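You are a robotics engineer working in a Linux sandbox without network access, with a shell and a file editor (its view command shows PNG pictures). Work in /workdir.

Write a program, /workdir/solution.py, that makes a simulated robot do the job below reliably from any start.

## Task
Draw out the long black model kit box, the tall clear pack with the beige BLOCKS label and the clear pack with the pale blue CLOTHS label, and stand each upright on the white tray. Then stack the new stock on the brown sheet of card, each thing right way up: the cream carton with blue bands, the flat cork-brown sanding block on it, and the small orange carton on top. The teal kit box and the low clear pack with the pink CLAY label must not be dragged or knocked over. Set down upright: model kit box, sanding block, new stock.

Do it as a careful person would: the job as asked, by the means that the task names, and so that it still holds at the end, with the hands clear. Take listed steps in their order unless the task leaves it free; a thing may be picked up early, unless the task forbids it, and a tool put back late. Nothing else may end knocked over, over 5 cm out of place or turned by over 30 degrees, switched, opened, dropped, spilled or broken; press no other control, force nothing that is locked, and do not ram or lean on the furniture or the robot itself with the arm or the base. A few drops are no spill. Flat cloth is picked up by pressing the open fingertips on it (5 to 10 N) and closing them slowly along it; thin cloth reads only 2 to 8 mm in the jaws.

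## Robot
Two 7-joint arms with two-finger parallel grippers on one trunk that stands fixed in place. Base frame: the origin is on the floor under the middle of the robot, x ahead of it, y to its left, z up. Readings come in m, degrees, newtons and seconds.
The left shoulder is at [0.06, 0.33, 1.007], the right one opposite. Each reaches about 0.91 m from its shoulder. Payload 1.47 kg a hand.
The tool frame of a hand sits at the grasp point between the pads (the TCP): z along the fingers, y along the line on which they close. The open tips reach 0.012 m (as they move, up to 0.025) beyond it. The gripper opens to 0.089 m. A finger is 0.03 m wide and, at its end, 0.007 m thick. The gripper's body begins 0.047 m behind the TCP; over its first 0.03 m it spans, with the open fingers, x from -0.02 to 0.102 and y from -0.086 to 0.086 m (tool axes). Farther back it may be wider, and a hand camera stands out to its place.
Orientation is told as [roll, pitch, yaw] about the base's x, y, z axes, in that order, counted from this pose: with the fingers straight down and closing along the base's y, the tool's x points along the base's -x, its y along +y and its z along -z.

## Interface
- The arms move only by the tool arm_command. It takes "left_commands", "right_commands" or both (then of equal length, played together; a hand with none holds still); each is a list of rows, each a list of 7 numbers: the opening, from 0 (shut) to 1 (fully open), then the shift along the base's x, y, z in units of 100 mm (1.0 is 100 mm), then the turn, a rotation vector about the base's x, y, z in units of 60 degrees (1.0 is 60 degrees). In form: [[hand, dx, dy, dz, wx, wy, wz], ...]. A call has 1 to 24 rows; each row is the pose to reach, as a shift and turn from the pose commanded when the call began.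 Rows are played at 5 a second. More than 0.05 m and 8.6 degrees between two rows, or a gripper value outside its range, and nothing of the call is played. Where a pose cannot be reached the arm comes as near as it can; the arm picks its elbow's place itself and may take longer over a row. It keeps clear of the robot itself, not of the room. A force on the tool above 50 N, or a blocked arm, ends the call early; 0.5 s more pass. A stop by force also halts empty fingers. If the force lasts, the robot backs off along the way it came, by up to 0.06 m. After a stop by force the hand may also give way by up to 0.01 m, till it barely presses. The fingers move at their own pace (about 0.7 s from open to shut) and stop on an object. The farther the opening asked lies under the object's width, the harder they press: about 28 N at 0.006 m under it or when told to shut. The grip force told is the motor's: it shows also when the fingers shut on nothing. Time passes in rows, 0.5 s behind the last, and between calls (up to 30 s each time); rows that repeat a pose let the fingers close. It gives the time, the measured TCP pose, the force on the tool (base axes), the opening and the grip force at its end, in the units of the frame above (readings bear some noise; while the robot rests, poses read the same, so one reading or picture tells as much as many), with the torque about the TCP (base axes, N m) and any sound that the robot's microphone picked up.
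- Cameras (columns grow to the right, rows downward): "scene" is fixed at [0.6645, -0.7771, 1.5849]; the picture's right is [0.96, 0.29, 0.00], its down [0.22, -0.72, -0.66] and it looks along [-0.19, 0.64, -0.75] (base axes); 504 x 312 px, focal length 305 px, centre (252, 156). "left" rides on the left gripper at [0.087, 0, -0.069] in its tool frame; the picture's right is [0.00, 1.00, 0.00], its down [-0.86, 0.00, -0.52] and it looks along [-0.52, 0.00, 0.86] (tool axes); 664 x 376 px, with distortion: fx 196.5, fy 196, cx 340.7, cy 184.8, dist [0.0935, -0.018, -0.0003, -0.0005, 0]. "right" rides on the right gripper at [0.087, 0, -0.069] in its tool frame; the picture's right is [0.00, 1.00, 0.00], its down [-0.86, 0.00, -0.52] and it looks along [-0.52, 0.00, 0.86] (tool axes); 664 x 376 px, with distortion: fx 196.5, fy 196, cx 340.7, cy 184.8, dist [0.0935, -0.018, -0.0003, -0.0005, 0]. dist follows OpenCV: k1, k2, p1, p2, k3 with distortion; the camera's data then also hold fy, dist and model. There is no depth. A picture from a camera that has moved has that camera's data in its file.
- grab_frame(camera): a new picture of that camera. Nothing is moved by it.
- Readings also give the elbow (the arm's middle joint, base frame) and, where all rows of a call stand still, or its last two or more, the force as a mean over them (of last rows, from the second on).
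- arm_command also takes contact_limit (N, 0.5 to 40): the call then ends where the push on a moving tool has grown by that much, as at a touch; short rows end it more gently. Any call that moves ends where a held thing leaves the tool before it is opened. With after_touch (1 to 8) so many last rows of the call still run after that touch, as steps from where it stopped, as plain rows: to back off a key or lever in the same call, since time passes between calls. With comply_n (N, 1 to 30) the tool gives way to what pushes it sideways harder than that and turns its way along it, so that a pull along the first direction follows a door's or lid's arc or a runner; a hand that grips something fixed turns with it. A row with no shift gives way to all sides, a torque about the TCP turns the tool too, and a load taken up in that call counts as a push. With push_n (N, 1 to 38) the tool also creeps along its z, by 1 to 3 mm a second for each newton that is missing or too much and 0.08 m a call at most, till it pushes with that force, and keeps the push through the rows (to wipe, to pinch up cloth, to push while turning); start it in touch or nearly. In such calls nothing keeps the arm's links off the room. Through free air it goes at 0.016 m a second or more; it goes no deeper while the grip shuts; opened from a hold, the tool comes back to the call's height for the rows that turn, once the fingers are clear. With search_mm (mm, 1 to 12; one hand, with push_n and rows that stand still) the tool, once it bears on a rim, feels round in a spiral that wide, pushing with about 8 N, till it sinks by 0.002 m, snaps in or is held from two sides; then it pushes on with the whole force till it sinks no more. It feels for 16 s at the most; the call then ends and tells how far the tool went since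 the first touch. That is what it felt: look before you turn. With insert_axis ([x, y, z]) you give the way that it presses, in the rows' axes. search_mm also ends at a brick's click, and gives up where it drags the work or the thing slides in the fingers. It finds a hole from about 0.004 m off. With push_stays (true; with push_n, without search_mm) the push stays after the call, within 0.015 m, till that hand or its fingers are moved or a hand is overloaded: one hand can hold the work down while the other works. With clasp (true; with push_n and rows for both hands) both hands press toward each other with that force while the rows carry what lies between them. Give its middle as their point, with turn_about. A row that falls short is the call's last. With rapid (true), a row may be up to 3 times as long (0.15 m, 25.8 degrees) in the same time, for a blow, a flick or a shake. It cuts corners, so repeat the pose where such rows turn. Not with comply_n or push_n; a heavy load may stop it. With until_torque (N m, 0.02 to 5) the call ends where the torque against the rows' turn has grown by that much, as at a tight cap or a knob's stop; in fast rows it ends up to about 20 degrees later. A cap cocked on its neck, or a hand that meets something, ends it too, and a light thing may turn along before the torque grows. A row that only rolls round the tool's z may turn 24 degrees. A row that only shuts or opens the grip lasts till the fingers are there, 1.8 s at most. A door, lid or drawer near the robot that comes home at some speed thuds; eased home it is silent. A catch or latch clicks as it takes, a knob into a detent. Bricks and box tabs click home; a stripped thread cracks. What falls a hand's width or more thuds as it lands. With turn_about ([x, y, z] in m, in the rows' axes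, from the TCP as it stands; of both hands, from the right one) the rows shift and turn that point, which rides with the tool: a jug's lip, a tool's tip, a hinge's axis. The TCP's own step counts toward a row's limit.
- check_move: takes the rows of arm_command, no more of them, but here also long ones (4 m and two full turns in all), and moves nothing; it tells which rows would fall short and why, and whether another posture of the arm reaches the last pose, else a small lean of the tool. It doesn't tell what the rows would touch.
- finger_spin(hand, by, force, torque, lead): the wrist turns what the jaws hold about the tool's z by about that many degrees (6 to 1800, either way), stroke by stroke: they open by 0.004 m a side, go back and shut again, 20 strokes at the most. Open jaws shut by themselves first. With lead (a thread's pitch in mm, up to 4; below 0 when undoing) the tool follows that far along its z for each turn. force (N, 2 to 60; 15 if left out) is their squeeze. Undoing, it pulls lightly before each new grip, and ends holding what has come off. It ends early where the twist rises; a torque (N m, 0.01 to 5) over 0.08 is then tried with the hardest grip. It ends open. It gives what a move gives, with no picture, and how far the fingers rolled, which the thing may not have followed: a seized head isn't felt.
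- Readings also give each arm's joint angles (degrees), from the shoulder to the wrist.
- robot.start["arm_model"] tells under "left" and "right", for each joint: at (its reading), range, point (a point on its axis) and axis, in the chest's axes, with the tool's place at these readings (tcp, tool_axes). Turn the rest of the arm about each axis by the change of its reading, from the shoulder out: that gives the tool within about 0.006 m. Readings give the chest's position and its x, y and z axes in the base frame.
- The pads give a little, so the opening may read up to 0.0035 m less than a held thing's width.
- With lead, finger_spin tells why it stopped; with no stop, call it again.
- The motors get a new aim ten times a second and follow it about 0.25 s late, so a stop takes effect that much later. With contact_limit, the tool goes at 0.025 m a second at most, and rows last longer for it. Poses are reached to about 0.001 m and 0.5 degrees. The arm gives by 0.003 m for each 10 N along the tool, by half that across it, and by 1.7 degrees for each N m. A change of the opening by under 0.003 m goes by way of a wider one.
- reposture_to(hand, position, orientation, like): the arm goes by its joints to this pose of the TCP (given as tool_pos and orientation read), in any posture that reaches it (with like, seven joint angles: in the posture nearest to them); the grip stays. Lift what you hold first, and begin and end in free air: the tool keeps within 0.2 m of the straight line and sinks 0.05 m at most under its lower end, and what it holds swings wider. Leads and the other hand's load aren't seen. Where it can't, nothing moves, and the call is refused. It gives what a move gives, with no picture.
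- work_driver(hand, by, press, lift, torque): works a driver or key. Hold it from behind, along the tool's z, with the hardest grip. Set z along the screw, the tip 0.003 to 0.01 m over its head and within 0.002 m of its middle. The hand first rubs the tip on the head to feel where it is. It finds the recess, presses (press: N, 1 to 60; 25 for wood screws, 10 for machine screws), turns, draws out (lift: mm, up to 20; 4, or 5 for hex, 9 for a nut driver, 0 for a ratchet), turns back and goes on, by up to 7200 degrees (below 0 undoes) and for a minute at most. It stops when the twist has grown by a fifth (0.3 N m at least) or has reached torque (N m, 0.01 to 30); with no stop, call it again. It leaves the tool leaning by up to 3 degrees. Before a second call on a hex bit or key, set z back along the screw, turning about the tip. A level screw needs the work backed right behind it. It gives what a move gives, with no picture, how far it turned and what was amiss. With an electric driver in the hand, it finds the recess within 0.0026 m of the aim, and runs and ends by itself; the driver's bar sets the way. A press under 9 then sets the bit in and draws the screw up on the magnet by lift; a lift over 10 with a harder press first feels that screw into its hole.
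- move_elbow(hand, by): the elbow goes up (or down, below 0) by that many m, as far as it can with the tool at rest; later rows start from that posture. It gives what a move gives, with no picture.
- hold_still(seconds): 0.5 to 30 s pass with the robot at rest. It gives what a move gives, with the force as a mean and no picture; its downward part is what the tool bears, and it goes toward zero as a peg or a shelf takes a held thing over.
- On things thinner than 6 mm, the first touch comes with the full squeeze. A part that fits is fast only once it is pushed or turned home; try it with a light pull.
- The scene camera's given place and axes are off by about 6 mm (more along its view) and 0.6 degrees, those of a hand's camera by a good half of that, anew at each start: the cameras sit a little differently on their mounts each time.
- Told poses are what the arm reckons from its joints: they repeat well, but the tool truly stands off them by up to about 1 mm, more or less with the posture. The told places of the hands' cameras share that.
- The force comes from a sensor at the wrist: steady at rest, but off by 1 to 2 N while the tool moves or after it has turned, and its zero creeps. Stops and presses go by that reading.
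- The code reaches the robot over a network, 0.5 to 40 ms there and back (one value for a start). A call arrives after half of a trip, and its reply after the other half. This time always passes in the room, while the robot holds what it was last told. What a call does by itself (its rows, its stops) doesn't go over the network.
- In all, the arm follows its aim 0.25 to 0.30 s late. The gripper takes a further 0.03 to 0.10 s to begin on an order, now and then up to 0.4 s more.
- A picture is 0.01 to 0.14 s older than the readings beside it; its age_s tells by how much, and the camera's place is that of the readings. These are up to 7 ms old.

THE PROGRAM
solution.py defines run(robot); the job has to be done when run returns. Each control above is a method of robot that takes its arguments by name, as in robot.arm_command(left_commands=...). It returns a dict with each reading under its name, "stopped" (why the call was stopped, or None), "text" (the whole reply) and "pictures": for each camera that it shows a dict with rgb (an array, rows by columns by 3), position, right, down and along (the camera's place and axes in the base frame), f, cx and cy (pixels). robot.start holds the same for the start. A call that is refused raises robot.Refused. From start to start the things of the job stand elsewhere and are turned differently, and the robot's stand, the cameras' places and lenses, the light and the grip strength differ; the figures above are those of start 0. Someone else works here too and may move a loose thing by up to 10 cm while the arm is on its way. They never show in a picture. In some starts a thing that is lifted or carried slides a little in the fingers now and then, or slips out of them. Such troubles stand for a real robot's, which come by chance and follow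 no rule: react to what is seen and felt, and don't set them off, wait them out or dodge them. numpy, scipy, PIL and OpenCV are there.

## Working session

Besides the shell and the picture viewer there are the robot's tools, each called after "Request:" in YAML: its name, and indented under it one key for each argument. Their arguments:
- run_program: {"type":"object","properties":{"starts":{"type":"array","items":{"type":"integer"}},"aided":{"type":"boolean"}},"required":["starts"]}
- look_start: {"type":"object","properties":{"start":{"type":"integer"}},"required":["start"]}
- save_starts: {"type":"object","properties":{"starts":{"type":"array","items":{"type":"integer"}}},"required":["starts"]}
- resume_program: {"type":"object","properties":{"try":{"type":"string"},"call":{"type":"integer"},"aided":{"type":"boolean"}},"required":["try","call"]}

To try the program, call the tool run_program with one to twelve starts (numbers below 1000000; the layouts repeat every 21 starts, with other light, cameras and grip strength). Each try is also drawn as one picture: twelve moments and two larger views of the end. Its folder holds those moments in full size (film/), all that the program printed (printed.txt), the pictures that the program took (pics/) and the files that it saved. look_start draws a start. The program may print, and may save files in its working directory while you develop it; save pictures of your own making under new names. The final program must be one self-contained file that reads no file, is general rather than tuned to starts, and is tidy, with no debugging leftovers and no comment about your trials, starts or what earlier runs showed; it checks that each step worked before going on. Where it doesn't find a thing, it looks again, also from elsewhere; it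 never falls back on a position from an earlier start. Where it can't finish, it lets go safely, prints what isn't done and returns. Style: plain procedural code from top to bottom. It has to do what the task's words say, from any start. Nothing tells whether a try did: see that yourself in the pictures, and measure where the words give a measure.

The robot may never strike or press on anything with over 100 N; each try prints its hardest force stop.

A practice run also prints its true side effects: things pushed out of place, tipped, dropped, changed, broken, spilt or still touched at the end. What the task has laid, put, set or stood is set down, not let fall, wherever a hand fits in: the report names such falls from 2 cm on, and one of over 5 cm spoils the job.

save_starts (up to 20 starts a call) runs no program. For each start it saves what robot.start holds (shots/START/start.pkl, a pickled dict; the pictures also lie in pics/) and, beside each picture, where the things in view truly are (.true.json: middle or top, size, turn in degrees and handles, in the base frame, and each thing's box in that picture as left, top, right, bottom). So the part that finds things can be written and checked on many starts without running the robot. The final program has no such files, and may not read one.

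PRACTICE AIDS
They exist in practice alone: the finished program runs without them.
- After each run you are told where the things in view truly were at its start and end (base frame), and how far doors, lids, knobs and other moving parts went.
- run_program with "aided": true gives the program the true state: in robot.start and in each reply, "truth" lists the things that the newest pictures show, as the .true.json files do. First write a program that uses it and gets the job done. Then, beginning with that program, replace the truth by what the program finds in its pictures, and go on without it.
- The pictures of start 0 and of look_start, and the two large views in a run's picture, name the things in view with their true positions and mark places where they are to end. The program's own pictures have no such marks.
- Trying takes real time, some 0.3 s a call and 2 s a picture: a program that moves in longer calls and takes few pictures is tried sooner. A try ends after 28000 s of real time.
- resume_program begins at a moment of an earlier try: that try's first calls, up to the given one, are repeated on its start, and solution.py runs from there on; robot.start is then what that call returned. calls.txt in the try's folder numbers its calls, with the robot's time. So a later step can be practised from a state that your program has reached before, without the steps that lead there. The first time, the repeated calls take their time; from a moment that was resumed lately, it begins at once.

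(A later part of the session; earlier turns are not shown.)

```bash
cd /workdir; sed -n 1,420p dev/p2_vision.py
```

```text
# ---------------------------------------------------------------- pictures

def make_view(hand, picture, tool_p, tool_R, gap):
    """A picture with its colour cast removed and the hand masked out."""
    axes = np.array([picture[key] for key in ("right", "down", "along")])
    view = {"hand": hand, "eye": np.array(picture["position"]), "axes": axes,
            "focus": np.array([picture["f"], picture["fy"]]),
            "centre": np.array([picture["cx"], picture["cy"]]), "dist": picture["dist"], "held": []}
    rgb = picture["rgb"].astype(np.float32)
    parts = [tool_p + part @ tool_R.T for part in hand_parts(gap)]
    free = unmasked(view, rgb.shape[:2], parts[:7])
    pale = rgb[(free > 0) & (rgb.min(2) > 0.72 * rgb.max(2)) & (rgb.min(2) > 70) & (rgb.max(2) < 250)]
    if len(pale) > 500:
        cast = np.median(pale / pale.mean(1, keepdims=True), axis=0)
        rgb = rgb / cast
    view["free"] = free
    view["free of palm"] = unmasked(view, rgb.shape[:2], parts[6:7])
    view["rgb"] = cv2.GaussianBlur(rgb, (0, 0), 0.7)
    red, green, blue = cv2.split(view["rgb"])
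    view["tone"] = cv2.merge([(red + green + blue) / 3, 2 * (red - green), (red + green) - 2 * blue])
    view["grain"] = grain(view["tone"])
    return view


def unmasked(view, shape, parts):
    """The pixels that these convex parts do not cover."""
    free = np.ones(shape, np.uint8)
    for part in parts:
        cv2.fillConvexPoly(free, cv2.convexHull(project(view, part, clip=False).astype(np.int32)), 0)
    return cv2.erode(free, np.ones((17, 17), np.uint8))


def between_fingers(view):
    """The view for measuring a thing that is between the fingers, which then hide none of it."""
    return dict(view, free=view["free of palm"], held=[])


def grain(tone):
    """Cosine and sine of twice the gradient's angle, fading to zero where the picture is flat."""
    dx, dy = cv2.Sobel(tone, -1, 1, 0, scale=1 / 8), cv2.Sobel(tone, -1, 0, 1, scale=1 / 8)
    xx, xy, yy = (dx * dx).sum(2), (dx * dy).sum(2), (dy * dy).sum(2)
    return cv2.merge([xx - yy, 2 * xy]) / (xx + yy + (FAINT * (tone[..., 0] + 25)) ** 2)[..., None]


def camera(view, error=None):
    error = mount[view["hand"]] if error is None else error
    return view["eye"] + error[:3] @ view["axes"], spin(error[3:]) @ view["axes"]


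def project(view, points, error=None, clip=True):
    eye, axes = camera(view, error)
    local = (points - eye) @ axes.T
    depth = np.maximum(local[..., 2], 1e-3)
    x, y = local[..., 0] / depth, local[..., 1] / depth
    r2 = np.minimum(x * x + y * y, 4.0)
    k1, k2, p1, p2, k3 = view["dist"]
    gain = 1 + r2 * (k1 + r2 * (k2 + r2 * k3))
    bent = np.stack([x * gain + 2 * p1 * x * y + p2 * (r2 + 2 * x * x),
                     y * gain + 2 * p2 * x * y + p1 * (r2 + 2 * y * y)], -1)
    pixels = bent * view["focus"] + view["centre"]
    if clip:
        pixels[r2 >= 4.0] = -1000
    return pixels


def sample(image, pixels):
    flat = pixels.astype(np.float32).reshape(len(pixels), -1, 2)
    values = cv2.remap(image, flat, None, cv2.INTER_LINEAR)
    return values.reshape(pixels.shape[:-1] + image.shape[2:])


def level_grid(middle, half, height, cell):
    xs = middle[0] + np.arange(-half[0], half[0], cell)
    ys = middle[1] + np.arange(-half[1], half[1], cell)
    return np.stack(np.broadcast_arrays(xs[None, :], ys[:, None], height), -1)


# ---------------------------------------------------------------- finding boxes

def hidden(view, points, boxes):
    """Which of the points lie behind one of the boxes or behind what the hand held."""
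    eye = camera(view)[0]
    behind = np.zeros(points.shape[:-1], bool)
    for box in boxes + view["held"]:
        start = (eye - box["p"]) @ box["R"]
        way = (points - eye) @ box["R"] + 1e-9
        half = box["size"] / 2 - 0.001
        a, b = (-half - start) / way, (half - start) / way
        enter, leave = np.minimum(a, b).max(-1), np.maximum(a, b).min(-1)
        behind |= (enter < leave) & (enter < 1) & (leave > 0)
    return behind


def edge_pieces(view, box, others):
    """Short stretches of the box's edges that the view shows: their points in the box's frame,
    their outward normals in the picture, which edge each is of, and whether it lies on the outline."""
    half = box["size"] / 2 + (FILM if box["name"] in PACKS else 0.0)
    eye = (camera(view)[0] - box["p"]) @ box["R"]
    rounding = ROUNDING.get(box["name"], 0.0)
    points, edges, outline = [], [], []
    for edge, (along, first, second) in enumerate(itertools.product(range(3), (-1, 1), (-1, 1))):
        a, b = (along + 1) % 3, (along + 2) % 3
        faces = int(first * eye[a] > half[a]) + int(second * eye[b] > half[b])
        signs = np.zeros(3)
        signs[a], signs[b] = first, second
        if faces == 0 or (box["name"] in FLAT and signs[2] < 1):
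            continue
        way = np.eye(3)[along]
        out = signs / np.sqrt(2)
        if faces == 1:
            out = np.cross(way, eye - signs * half)
            out *= np.sign(out @ signs) / np.linalg.norm(out)
        count = int(np.clip(round(half[along] / 0.011), 1, 8))
        steps = np.linspace(-1, 1, count * 8).reshape(count, 8, 1) * (half[along] - 0.004)
        points.append(signs * (half - rounding) + rounding * out + steps * way)
        edges += [edge] * count
        outline += [faces == 1 or box["name"] in FLAT] * count
    if not points:
        return None
    points = np.concatenate(points)
    placed = box["p"] + points @ box["R"].T
    pixels = project(view, placed)
    run = pixels[:, -1] - pixels[:, 0]
    length = np.linalg.norm(run, axis=1)
    keep = sample(view["free"], pixels).all(1) & ~hidden(view, placed[:, ::7], others).any(1) & (length > 3)
    if not keep.any():
        return None
    across = np.c_[-run[:, 1], run[:, 0]][keep] / length[keep, None]
    middles = placed[keep].mean(1)
    outward = project(view, middles + 0.01 * (middles - box["p"])) - project(view, middles)
    across *= np.where((across * outward).sum(1) < 0, -1, 1)[:, None]
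    return {"name": box["name"], "points": points[keep].mean(1), "pixels": pixels[keep], "across": across,
            "edges": np.array(edges)[keep], "outline": np.array(outline)[keep], "length": length[keep]}


def edge_profiles(view, pieces, span):
    """The picture's contrast across each stretch, up to span pixels to either side of it."""
    offsets = np.arange(-span - 1, span + 1.01, 0.5)
    pixels = pieces["pixels"][:, :, None] + offsets[:, None] * pieces["across"][:, None, None]
    tone = sample(view["tone"], pixels).mean(1)
    rows, columns = view["free"].shape
    inside = ((pixels >= 0) & (pixels <= (columns - 1, rows - 1))).all(-1)
    usable = (inside & (sample(view["free"], pixels) > 0)).all(1)
    contrast = np.linalg.norm(tone[:, 2:] - tone[:, :-2], axis=-1) * (usable[:, 2:] & usable[:, :-2])
    if pieces["name"] == "tray":
        contrast *= np.where(tone[:, 2:, 0] < tone[:, :-2, 0], 1.0, 0.1)
    return offsets[1:-1], contrast / (tone[..., 0].mean(1, keepdims=True) + 25)


def nearest_edges(view, pieces, span):
    """For each stretch, how far off the likeliest edge in the picture lies and how clear it is."""
    offsets, contrast = edge_profiles(view, pieces, span)
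    before, here, after = contrast[:, :-2], contrast[:, 1:-1], contrast[:, 2:]
    clear = here ** 2 / (here ** 2 + FAINT ** 2) * ((here >= before) & (here > after) & (before * after > 0))
    best = np.argmax(clear * here ** 0.25 * np.exp(-0.5 * (offsets[1:-1] / span) ** 2), axis=1)
    pick = np.arange(len(best)), best
    bend = np.minimum(before[pick] - 2 * here[pick] + after[pick], -1e-9)
    return offsets[1:-1][best] + np.clip(0.25 * (before[pick] - after[pick]) / bend, -0.25, 0.25), clear[pick]


def fit(box, views, others, freedom=LEVEL, axes=np.eye(3), spans=(0.008, 0.005, 0.003, 0.002)):
    """Shift and turn the box till its edges lie on those in the pictures. freedom tells how far
    it may be off: along the three axes, then about them."""
    scale = np.kron(np.eye(2), axes) * np.r_[freedom[:3], np.radians(freedom[3:])]
    total = np.zeros(6)
    for reach in spans:
        slopes, misses, weights, tolerances = [], [], [], []
        for view in views:
            pieces = edge_pieces(view, box, others)
            if pieces is None:
                continue
            arms = pieces["points"] @ box["R"].T
            placed = box["p"] + arms
            distance = np.median(np.linalg.norm(placed - view["eye"], axis=1))
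            span = float(np.clip(round(reach * view["focus"][0] / distance), 2, 24))
            miss, clear = nearest_edges(view, pieces, span)
            moved = project(view, placed[:, None] + 1e-4 * np.eye(3)) - project(view, placed)[:, None]
            slope = (moved * pieces["across"][:, None]).sum(-1) / 1e-4
            noise = np.hypot(0.6, 0.0007 * np.linalg.norm(slope, axis=1))
            slopes.append(np.c_[slope, np.cross(arms, slope)] @ scale)
            misses.append(miss)
            weights.append(clear * np.where(pieces["outline"], 1.0, 0.5) / noise ** 2)
            tolerances.append(np.full(len(miss), 0.4 * span))
        if not slopes:
            break
        slope, miss, weight, tolerance = map(np.concatenate, (slopes, misses, weights, tolerances))
        step, trust = np.zeros(6), weight
        for _ in range(6):
            step = np.linalg.solve(slope.T @ (slope * trust[:, None]) + np.eye(6), slope.T @ (trust * miss) - total)
            trust = weight / (1 + ((miss - slope @ step) / tolerance) ** 2) ** 2
        total += step
        step = scale @ step
        box = dict(box, p=box["p"] + step[:3], R=spin(step[3:]) @ box["R"])
    return box


def likeness(name, rgb):
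    """From 0 to 1, how much each colour looks like the main colour of the thing."""
    red, green, blue = np.moveaxis(np.log(rgb + 5), -1, 0)
    warm, yellow, light = red - green, green - blue, rgb.mean(-1)
    if name == "teal":
        return np.interp(warm, (-0.12, -0.02), (1, 0)) * np.interp(yellow, (-0.25, -0.15), (0, 1))
    if name in ("card", "cork", "orange"):
        return np.interp(warm, (0.08, 0.18, 0.4, 0.55), (0, 1, 1, 0)) * np.interp(yellow, (0.05, 0.18), (0, 1))
    grey = np.interp(np.hypot(warm, yellow), (0.1, 0.22), (1, 0))
    if name == "black":
        return grey * np.interp(light, (60, 110), (1, 0))
    if name == "tray":
        return grey * np.interp(light, (40, 110, 190), (0, 0.8, 1))
    if name == "cream":
        return np.maximum(grey, warm < 0) * np.interp(light, (45, 75), (0, 1))
    return grey * np.interp(light, (70, 105), (0, 1))


def face_colours(view, box, others):
    """The colours seen on each face, by its axis and side, and the area of the face in pixels."""
    steps = np.linspace(-0.45, 0.45, 12)
    square = np.array(list(itertools.product(steps, steps)))
    eye = (camera(view)[0] - box["p"]) @ box["R"]
    faces = {}
    for axis in (2,) if box["name"] in FLAT else range(3):
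        side = int(np.sign(eye[axis]))
        sight = eye - side * np.eye(3)[axis] * box["size"] / 2
        slant = side * sight[axis] / np.linalg.norm(sight)
        if slant > 0.2:
            points = box["p"] + (np.insert(square, axis, side / 2, axis=1) * box["size"]) @ box["R"].T
            pixels = project(view, points)
            seen = (sample(view["free"], pixels) > 0) & ~hidden(view, points, others)
            area = np.prod(np.delete(box["size"], axis)) * slant * view["focus"][0] ** 2 / (sight @ sight)
            if seen.sum() > 10:
                faces[axis, side] = sample(view["rgb"], pixels)[seen], area * seen.mean()
    return faces


def blue_share(rgb):
    return np.mean(rgb[:, 2] + 5 > 1.2 * (rgb[:, 0] + 5))


def edge_agreement(box, views, others):
    """From 0 to 1, how well the views show edges where the box has them."""
    agree, seen = np.zeros(12), np.full(12, 1e-9)
    for view in views:
        pieces = edge_pieces(view, box, others)
        if pieces is not None:
            x, y = pieces["across"].T
            along = sample(view["grain"], pieces["pixels"]).mean(1)
            weight = np.minimum(pieces["length"], 15) * np.where(pieces["outline"], 1.0, 0.5)
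            np.add.at(agree, pieces["edges"], weight * (along[:, 0] * (x * x - y * y) + along[:, 1] * 2 * x * y))
            np.add.at(seen, pieces["edges"], weight)
    return np.average(agree / seen, weights=np.sqrt(seen)) * min(1.0, (seen > 5).sum() / 3)


def colour_agreement(box, views, others):
    """From 0 to 1, how well the colours on the box's faces suit the thing."""
    faces = [face for view in views for face in face_colours(view, box, others).values()]
    if not faces:
        return 0.0
    areas = np.sqrt([area for _, area in faces])
    colour = np.average([likeness(box["name"], rgb).mean() for rgb, _ in faces], weights=areas)
    blue = np.average([blue_share(rgb) for rgb, _ in faces], weights=areas)
    if box["name"] in BANDED:
        colour = (colour + blue * (box["name"] == "orange")) * np.interp(blue, (0, 0.04, 0.45, 0.7), (0.6, 1, 1, 0.5))
    elif box["name"] != "teal":
        colour -= blue
    return np.clip(colour / (0.6 if box["name"] in KITS else 0.9), 0, 1)


def sightings(name, axes, floor, middle, half, views, others, count):
    """The places within half of middle where the views show something like the top of the thing,
    lying with these axes (but turned any way) on a surface at the height floor."""
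    cell = 0.0025
    length, width, height = np.abs(axes) @ SIZE[name]
    margin = np.hypot(length, width) / 2
    grid = level_grid(middle, np.add(half, margin), floor + height, cell)
    sums, shown = np.zeros(grid.shape, np.float32), np.zeros(grid.shape[:2], np.float32)
    for view in views:
        pixels = project(view, grid)
        free = cv2.erode(sample(view["free"], pixels) * ~hidden(view, grid, others), np.ones((3, 3), np.uint8))
        sums[..., :2] += grain(sample(view["tone"], pixels)) * free[..., None]
        sums[..., 2] += likeness(name, sample(view["rgb"], pixels)) * free
        shown += free
    cosine, sine, colour = cv2.split(sums / (shown + 0.3)[..., None])
    steps = np.arange(-int(margin / cell) - 2, int(margin / cell) + 3) * cell
    x, y = np.meshgrid(steps, steps)
    yaws = np.arange(-88, 92, 2 if margin > 0.1 else 4)
    scores = []
    for yaw in np.radians(yaws):
        end = np.abs(x * np.cos(yaw) + y * np.sin(yaw)) - length / 2
        side = np.abs(y * np.cos(yaw) - x * np.sin(yaw)) - width / 2
        ends, sides = np.exp(-(end / cell) ** 2) * (side < 0), np.exp(-(side / cell) ** 2) * (end < 0)
        inside = (np.maximum(end, side) < 0).astype(float)
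        edges = cv2.filter2D(cosine * np.float32(np.cos(2 * yaw)) + sine * np.float32(np.sin(2 * yaw)), -1,
                             ends / ends.sum() - sides / sides.sum())
        scores.append(edges * cv2.filter2D(colour, -1, inside / inside.sum()))
    score = np.max(scores, axis=0) * (np.abs(grid[..., :2] - middle[:2]) <= half).all(-1)
    best_yaw = yaws[np.argmax(scores, axis=0)]
    boxes = []
    for _ in range(4 * count):
        at = np.unravel_index(np.argmax(score), score.shape)
        if score[at] < 0.2 or len(boxes) == count:
            break
        box = make_box(name, grid[at] - UP * height / 2, turn("z", best_yaw[at]) @ axes)
        if all(separation(box, other) > -0.008 for other in others):
            boxes.append(box)
        score[np.linalg.norm(grid - grid[at], axis=-1) < 0.012] = 0
    return boxes


def best_of(guesses, views, others, freedom=LEVEL):
    """The guess that agrees best with the views once it is fitted, with that agreement as score."""
    fitted = [fit(guess, views, others, freedom) for guess in guesses]
    scored = [dict(box, score=edge_agreement(box, views, others) * colour_agreement(box, views, others))
              for box in fitted]
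    return max(scored, key=lambda box: box["score"], default=None)


def measured(box, views, others):
    """The box fitted from several slightly turned beginnings, lest it settle on a neighbour's edge."""
    yaws = (0, -2, 2, -4, 4) if len(views) > 1 else (0,)
    return best_of([dict(box, R=turn("z", yaw) @ box["R"]) for yaw in yaws], views, others)


def best_shifted(box, shifts, view, others, freedom, axes):
    """The box at the one of these shifts where its edges agree best with a close view; small shifts are preferred."""
    fitted = [fit(dict(box, p=box["p"] + shift), [view], others, freedom, axes, FINE) for shift in shifts]
    scored = [dict(guess, score=edge_agreement(guess, [view], others) - 3 * np.linalg.norm(guess["p"] - box["p"]))
              for guess in fitted]
    return max(scored, key=lambda guess: guess["score"])


def top_patterns(box, views, others, border):
    """The fine print within a border on the box's top, from each view that shows all of it, the best view first."""
    grid = box["p"] + level_grid((0, 0), box["size"] / 2 - border, box["size"][2] / 2, 0.001) @ box["R"].T
    found = []
    for view in views:
        pixels = project(view, grid)
        area = face_colours(view, box, others).get((2, 1), (None, 0))[1]
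        if area > 300 and sample(view["free"], pixels).all() and not hidden(view, grid, others).any():
            tone = np.log(sample(view["rgb"], pixels) + 5)
            found.append((area, cv2.GaussianBlur(tone, (0, 0), 1.2) - cv2.GaussianBlur(tone, (0, 0), 5)))
    return [fine for _, fine in sorted(found, key=lambda entry: -entry[0])]


def with_true_top(box, known, views, others):
    """The box, or the same turned over, whichever has the known print on its top rather than underneath."""
    ways = [box, dict(box, R=box["R"] @ turn("x", 180))]
    matches = [max((cv2.matchTemplate(seen, turned, cv2.TM_CCOEFF_NORMED).max()
                    for seen in top_patterns(way, views, others, 0.004) for turned in (known, cv2.flip(known, -1))),
                   default=DOUBTFUL) for way in ways]
    return ways[np.argmax(matches)]


# ---------------------------------------------------------------- camera mounts

def rays(view, pixels, error):
    (fx, fy), (cx, cy) = view["focus"], view["centre"]
    lens = np.array([[fx, 0, cx], [0, fy, cy], [0, 0, 1]])
    flat = cv2.undistortPoints(pixels[:, None].astype(float), lens, np.array(view["dist"]))[:, 0]
    eye, axes = camera(view, error)
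    way = np.c_[flat, np.ones(len(flat))] @ axes
    return eye, way / np.linalg.norm(way, axis=1, keepdims=True)


def match_spots(views, middle):
    """Pairs of pixels that show the same spot in two of the views."""
    grid = level_grid(middle, (0.45, 0.55), BENCH, 0.0012)
    sift = cv2.SIFT_create(1500, contrastThreshold=0.02)
    found = []
    for view in views:
        pixels = project(view, grid).astype(np.float32)
        grey = np.clip(sample(view["rgb"].mean(2), pixels), 0, 255).astype(np.uint8)
        mask = cv2.erode(sample(view["free"], pixels), np.ones((11, 11), np.uint8))
        keys, looks = sift.detectAndCompute(grey, mask)
        if len(keys) > 10:
            spots = sample(pixels, np.array([key.pt for key in keys]))
            found.append((view, spots, np.array([key.angle for key in keys]), looks))
    pairs = []
    for (a, spots_a, angles_a, looks_a), (b, spots_b, angles_b, looks_b) in itertools.combinations(found, 2):
        good = np.array([(m.queryIdx, m.trainIdx) for m, n in cv2.BFMatcher().knnMatch(looks_a, looks_b, 2)
                         if m.distance < 0.8 * n.distance
                         and abs((angles_a[m.queryIdx] - angles_b[m.trainIdx] + 180) % 360 - 180) < 20])
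        if len(good) > 5:
            pair = (a, spots_a[good[:, 0]], b, spots_b[good[:, 1]])
            near = np.abs(ray_misses(pair, np.zeros(6))) < 14
            if near.sum() > 5:
                pairs.append((a, pair[1][near], b, pair[3][near]))
    return pairs


def ray_misses(pair, error):
    """By how many pixels the rays to matched spots miss each other."""
    eye_a, way_a = rays(pair[0], pair[1], error)
    eye_b, way_b = rays(pair[2], pair[3], error)
    side_a, side_b = np.cross(eye_b - eye_a, way_a), np.cross(eye_b - eye_a, way_b)
    spread = np.sqrt((side_a ** 2).sum(1) + (side_b ** 2).sum(1))
    return pair[0]["focus"][0] * (side_a * way_b).sum(1) / spread


def calibrate(hand, pairs, views=(), boxes=()):
    """Find how the camera sits on its mount, from spots matched between views with the hand turned
    differently and from the edges of boxes whose heights are known."""
    marks = []
    for view, (index, box) in itertools.product(views, enumerate(boxes)):
        pieces = edge_pieces(view, box, [other for other in boxes if other is not box and other["name"] not in FLAT])
        if pieces is not None:
            miss, clear = nearest_edges(view, pieces, 3.0)
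            arms = pieces["points"] @ box["R"].T
            seen_at = project(view, box["p"] + arms) + miss[:, None] * pieces["across"]
            marks.append((view, index, arms, seen_at, 0.7 * np.sqrt(clear)[:, None] * pieces["across"]))
    usual = np.repeat([0.004, np.radians(0.4)], 3)

    def misses(x):
        error, shifts = x[:6] * usual, x[6:].reshape(-1, 3) * 0.01
        parts = [ray_misses(pair, error) for pair in pairs] + [0.3 * x]
        for view, index, arms, seen_at, across in marks:
            dx, dy, yaw = shifts[index]
            points = boxes[index]["p"] + (dx, dy, 0) + arms @ spin(10 * yaw * UP).T
            parts.append(((project(view, points, error) - seen_at) * across).sum(1))
        return np.concatenate(parts)
```

```bash
cd /workdir; sed -n 420,430p dev/p2_vision.py; sed -n 1,360p dev/p3_motion.py
```

```text
        return np.concatenate(parts)

    x = np.r_[mount[hand] / usual, np.zeros(3 * len(boxes))]
    for tolerance in (2.0, 0.5):
        x = least_squares(misses, x, loss="cauchy", f_scale=tolerance, ftol=1e-4).x
    mount[hand] = x[:6] * usual


# ---------------------------------------------------------------- moving the hands

def pose(hand):
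    return np.array(reading[hand + "_tool_pos"]), turn("xyz", reading[hand + "_orientation"]) @ np.diag([-1, 1, -1])


def facing(azimuth, lean=0.0):
    """Fingers down with the camera's side toward the azimuth, then swung that way by lean."""
    return turn("z", azimuth) @ np.diag([1, -1, -1]) @ turn("y", lean)


def outward(hand, p):
    x, y, _ = p - SHOULDER[hand]
    return np.degrees(np.arctan2(y, x))


def twist(hand, p, R):
    """How far the hand is turned from having its camera away from the shoulder."""
    return (np.degrees(np.arctan2(R[0, 1], -R[1, 1])) - outward(hand, p) + 180) % 360 - 180


def stretch(hand, p, R):
    """The distance from the shoulder to the wrist with the tool at this pose."""
    x, y, z = ((p - SHOULDER[hand]) @ R).T
    return np.hypot(np.hypot(x, y) - 0.076, z - 0.247)


def within_reach(hand, p, R):
    """The orientation R, leaning outward as much as the arm needs to reach p."""
    axis = turn("z", outward(hand, p) - 90)[:, 0]
    for lean in np.radians(np.arange(0, 46, 3)):
        leaning = spin(lean * axis) @ R
        if stretch(hand, p, leaning) < REACH:
            break
    return leaning


def between(hand, start, goal, step):
    """Poses from start to goal in steps that a row allows, turning the way that the wrist can."""
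    headings = [outward(hand, p) + twist(hand, p, R) for p, R in (start, goal)]
    tilts = [Rotation.from_matrix(facing(heading).T @ R).as_rotvec() for heading, (_, R) in zip(headings, (start, goal))]
    angle = abs(headings[1] - headings[0]) + np.degrees(np.linalg.norm(tilts[1] - tilts[0]))
    count = int(max(np.linalg.norm(goal[0] - start[0]) / step, angle / 7.5)) + 2
    path = zip(np.linspace(start[0], goal[0], count), np.linspace(*headings, count), np.linspace(*tilts, count))
    return [(p, facing(heading) @ spin(tilt)) for p, heading, tilt in path][1:]


def carried(hand, p, R):
    """Where the held thing is with the tool at this pose."""
    return dict(load[hand], p=p + R @ load[hand]["p"], R=R @ load[hand]["R"])


def seen_from(box, p, R):
    """The box in the frame that stands at this pose."""
    return dict(box, p=(box["p"] - p) @ R, R=R.T @ box["R"])


def width_along(box, way):
    return box["size"][np.argmax(np.abs(way @ box["R"]))]


def holds(hand, width):
    return reading[hand + "_finger_force"] > 3 and -0.007 < reading[hand + "_finger_gap"] - width < 0.004


def play(robot, hand, p, R, step, **options):
    """Go straight to the pose and tell what stopped the hand on its way, if anything did."""
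    for _ in range(8):
        here, axes = pose(hand)
        path = between(hand, (here, axes), (p, R), step)
        rows = [np.r_[opening[hand] / FULL_GAP, (q - here) * 10,
                      Rotation.from_matrix(Q @ axes.T).as_rotvec(degrees=True) / 60].tolist() for q, Q in path[:23]]
        reading.update(robot.arm_command(**{hand + "_commands": rows + rows[-1:]}, **options))
        if hand in load and not holds(hand, width_along(load[hand], np.eye(3)[1])):
            name = load.pop(hand)["name"]
            fallen.add(name)
            raise RuntimeError(f"{TITLE[name]} slipped out of the fingers")
        if reading["stopped"] or len(path) == len(rows):
            break
    return reading["stopped"]


def move(robot, hand, p, R, step=None, slack=0.005):
    for _ in range(2):
        stopped = play(robot, hand, p, R, step or (0.025 if hand in load else 0.04))
        if stopped:
            raise RuntimeError(stopped)
        if np.linalg.norm(pose(hand)[0] - p) < slack:
            return
    raise RuntimeError(f"the {hand} hand fell short of its goal")


def feel_to(robot, hand, p, R, force):
    """Go slowly to the pose and tell whether the hand met something before it got there."""
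    return play(robot, hand, p, R, 0.004, contact_limit=force) is not None


def set_gap(robot, hand, gap):
    opening[hand] = float(np.clip(gap, 0, FULL_GAP))
    reading.update(robot.arm_command(**{hand + "_commands": [[opening[hand] / FULL_GAP, 0, 0, 0, 0, 0, 0]]}))


def rise(robot, hand, height):
    """Go straight up; the hand leans for reach only once it has to."""
    p, R = pose(hand)
    places = [p + UP * lift for lift in np.arange(height - p[2], 0.005, -0.01)]
    straight = [place for place in places if stretch(hand, place, R) < REACH + 0.01]
    if straight:
        move(robot, hand, straight[0], R)
    if len(straight) < len(places):
        move(robot, hand, places[0], within_reach(hand, places[0], R))


def travel(robot, hand, p, R, height=FREE_HEIGHT, slack=0.005):
    """Go up to the height, across, and down to the pose."""
    rise(robot, hand, height)
    above = np.r_[p[:2], max(height, p[2])]
    move(robot, hand, above, within_reach(hand, above, R), slack=slack)
    if p[2] < height:
        move(robot, hand, p, within_reach(hand, p, R))


def park(robot, hand):
    if np.linalg.norm(pose(hand)[0] - PARK[hand]) > 0.02:
        travel(robot, hand, np.array(PARK[hand]), facing(0))


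def other(hand):
    return "left" if hand == "right" else "right"


# ---------------------------------------------------------------- keeping track of the things

def look(robot, hand):
    picture = robot.grab_frame(camera=hand)["pictures"][hand]
    view = make_view(hand, picture, *pose(hand), reading[hand + "_finger_gap"])
    if hand in load:
        view["held"] = [dict(carried(hand, *pose(hand)), size=load[hand]["size"] + 0.008)]
    return view


def look_from(robot, hand, lookouts):
    hang = pose(hand)[0][2] - bottom(carried(hand, *pose(hand))) if hand in load else 0.0
    views = []
    for x, y, z, azimuth, lean in lookouts:
        travel(robot, hand, np.array([x, y, z + hang]), facing(azimuth, lean), FREE_HEIGHT + hang, slack=0.1)
        views.append(look(robot, hand))
    return views


def look_around(robot, hand, spot):
    """Views of the spot from either side and from above."""
    azimuth = np.clip(outward(hand, spot), -25, 25)
    lookouts = []
    for back, aside, swing in ((0.08, 0.15, -20), (0.05, 0.0, 0), (0.08, -0.15, 20)):
        x, y, _ = spot + turn("z", azimuth) @ (-back, aside, 0) - SHOULDER[hand]
        distance = np.hypot(x, y)
        x, y = SHOULDER[hand][:2] + np.array([x, y]) * np.clip(distance, 0.3, 0.66) / distance
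        lookouts.append((x, y, FREE_HEIGHT + 0.01, azimuth + swing, 18))
    return look_from(robot, hand, lookouts)


def posture(box):
    """The axes of the box as it lies, with its turn about the vertical left out."""
    return POSTURES[2 - np.argmax(np.abs(box["R"][2]))]


def shows(views, box):
    areas = [area for view in views for _, area in face_colours(view, box, solids(box["name"])).values()]
    return sum(areas) > 900


def sought_near(name, views):
    """The thing as the views show it: at its known place, unless they clearly show it nearby."""
    box, others = world[name], solids(name)
    here = measured(box, views, others)
    if here["score"] > 0.8:
        return here
    rival = best_of(sightings(name, posture(box), bottom(box), box["p"], (0.12, 0.12), views, others, 3), views, others)
    return rival if rival and rival["score"] > max(SURE, here["score"] + 0.1) else here


def convincing(box):
    return box["score"] > (DOUBTFUL if box["name"] in KITS + FLAT else SURE)


def apart(a, b):
    """How far the corners of one box lie from those of the other at the most."""
    return np.linalg.norm(corners(a)[:, None] - corners(b), axis=-1).min(1).max()


def has_moved(box, tolerance=0.008):
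    return apart(box, world[box["name"]]) > tolerance + 0.008 * (box["name"] in KITS + FLAT)


def doubt(name, problem, times=1):
    """Break off to look again, unless a good look has just laid this many such doubts to rest."""
    if doubts.count((name, problem)) < times:
        doubts.append((name, problem))
        raise RuntimeError(f"{TITLE[name]} {problem}")


def confirm(name, view):
    """Make sure that the view shows the thing, and those around it, where they are known to be."""
    for box in [world[name]] + solids(name):
        if separation(box, world[name]) < 0.06 and shows([view], box):
            seen = sought_near(box["name"], [view])
            if seen["score"] > SURE and has_moved(seen, 0.008 if box["name"] == name else 0.016):
                doubt(box["name"], "is not where it was", 3)
            if seen["score"] < DOUBTFUL and box["name"] == name and name not in FLAT:
                doubt(name, "is not seen clearly")


def search(name, views, middle, half, anyhow):
    """The likeliest place of the thing within half of middle: upright on the bench, or, with
    anyhow, also lying on any face, askew, and on top of another thing."""
    others = solids(name)
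    grounds = [(BENCH + (name not in FLAT) * SHEET / 2, middle, half)]
    postures = POSTURES[:1]
    if anyhow and name not in FLAT:
        postures = POSTURES
        grounds += [(top(box), box["p"], np.ptp(corners(box), axis=0)[:2] / 2) for box in others
                    if name not in KITS and (np.abs(box["p"] - middle)[:2] < np.add(half, 0.1)).all()]
    guesses = [resting(box) for axes, ground in itertools.product(postures, grounds)
               for box in sightings(name, axes, *ground, views, others, 3 if anyhow else 6)]
    best = best_of(guesses, views, others)
    if best and len(postures) > 1:
        askew = best_of(guesses, views, others, ASKEW)
        if askew["score"] > best["score"] + 0.1:
            return askew
    return best


def resting(box):
    """The box, if it is near the bench, at the height of the bench, the card or the tray under it."""
    if box["name"] in FLAT or bottom(box) > BENCH + 0.02 or not all(name in world for name in FLAT):
        return box
    on_sheet = any(overhang(box["p"][None], world[name]) < 0 for name in FLAT)
    return dict(box, p=box["p"] + UP * (BENCH + SHEET * on_sheet - bottom(box)))


def overhang(points, support):
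    """How far the points stand out over the support's outline; below zero if they are within."""
    return (np.abs((points - support["p"]) @ support["R"]) - support["size"] / 2)[:, :2].max()


def bears(box):
    """The things that lie on the box."""
    return [upper for upper in solids(box["name"])
            if abs(bottom(upper) - top(box)) < 0.008 and separation(dict(upper, p=upper["p"] - 0.02 * UP), box) < -0.008]


def survey(robot):
    """Look over the whole bench with both hands, learn how their cameras sit, and find the things."""
    views, pairs = {}, {}
    for hand in LOOKOUTS:
        views[hand] = look_from(robot, hand, LOOKOUTS[hand])
        park(robot, hand)
        pairs[hand] = match_spots(views[hand], np.mean(LOOKOUTS[hand], axis=0))
        calibrate(hand, pairs[hand])
    useful = {name: views["left"] * (y >= 0) + views["right"] * (y < 0.2) for name, y in ZONE.items()}
    for name, y in ZONE.items():
        box = search(name, useful[name], np.array([0.55, y, BENCH]), (0.25, 0.33), anyhow=False)
        if box and box["score"] > DOUBTFUL - 0.1:
            world[name] = box
    for _ in range(2):
        for hand in LOOKOUTS:
            boxes = [fit(resting(box), views[hand], solids(name), spans=(0.004, 0.002)) for name, box in world.items()]
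            calibrate(hand, pairs[hand], views[hand], boxes)
        for name, box in world.items():
            world[name] = measured(resting(box), useful[name], solids(name))
    for name in [name for name, box in world.items() if not convincing(box)]:
        del world[name]
    check_tops(views["left"] + views["right"])


def check_tops(views):
    """Remember the print on each thing's top when it is first seen, and tell by it which way a fallen thing lies."""
    for name, box in world.items():
        if not upright(box):
            fallen.add(name)
        if name in pattern and name in fallen:
            world[name] = with_true_top(box, pattern[name], views, solids(name))
        elif name not in pattern and name not in fallen and name in SUPPORT:
            for seen in top_patterns(box, views, solids(name), 0.009)[:1]:
                pattern[name] = seen


def review(robot, hand, spot):
    """Look at the spot from several sides and bring what is known of the things near it up to date."""
    views = look_around(robot, hand, spot)
    for name, box in sorted(world.items(), key=lambda item: -top(item[1])):
        if overhang(spot[None], box) < 0.15 and shows(views, box):
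            seen = sought_near(name, views)
            if convincing(seen):
                if has_moved(seen) or name not in KITS + FLAT or overhang(spot[None], box) < 0:
                    world[name] = seen
            elif name in SUPPORT and not bears(box):
                del world[name]
    find_missing(views, spot, (0.2, 0.2), SURE)


def missing():
    held = [box["name"] for box in load.values()]
    return [name for name in ZONE if name not in world and name not in held]


def find_missing(views, middle, half, least):
    for name in missing():
        box = search(name, views, middle, half, anyhow=True)
        if box and box["score"] > least:
            world[name] = box
    check_tops(views)


def search_bench(robot):
    """Look for the missing things from other places than the first survey's."""
    views = []
    for hand, y in (("left", 0.5), ("left", 0.2), ("right", -0.08), ("right", -0.38)):
        park(robot, other(hand))
        views += look_around(robot, hand, np.array([0.55, y, BENCH]))
    find_missing(views, np.array([0.55, 0.1, BENCH]), (0.28, 0.7), DOUBTFUL)


# ---------------------------------------------------------------- choosing grips and places

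def ground_under(box):
    return make_box("ground", (*box["p"][:2], bottom(box) - 0.5), np.eye(3), (2, 2, 1))


def turns_left(box):
    """How many quarter turns between the fingers it takes to bring the box upright."""
    if upright(box):
        return 0
    lying = abs(box["R"][2, 2]) < 0.5
    return 1 if lying and width_along(box, np.cross(box["R"][:, 2], UP)) <= WIDEST else 2


def quarter_turn(R):
    """The turn that takes a slanted hand over to slanting the other way."""
    axis = np.cross(UP, R[:, 2])
    return spin(axis / np.linalg.norm(axis) * np.pi / 2)


def choose_grip(hand, box, leans=STEEP):
    """The best grip from above that keeps clear of everything else, or None. It is given in the frame
    of the box, so that it follows when the box is measured anew. A slanted grip is for giving the box
    a quarter turn toward being upright."""
    obstacles = solids(box["name"]) + [ground_under(box)]
    best, best_score = None, -np.inf
    for axis, side, lean in itertools.product(range(3), (1, -1), leans):
        across, width = side * levelled(box["R"])[:, axis], box["size"][axis]
        R = facing(np.degrees(np.arctan2(across[0], -across[1])), lean)
        turned = abs(twist(hand, box["p"], R))
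        tip = quarter_turn(R) if leans == SLANTED else np.eye(3)
        after = dict(box, R=tip @ levelled(box["R"]))
        useless = leans == SLANTED and turns_left(after) >= turns_left(box)
        if abs(across[2]) > 0.5 or width > WIDEST or turned > TWIST or useless:
```

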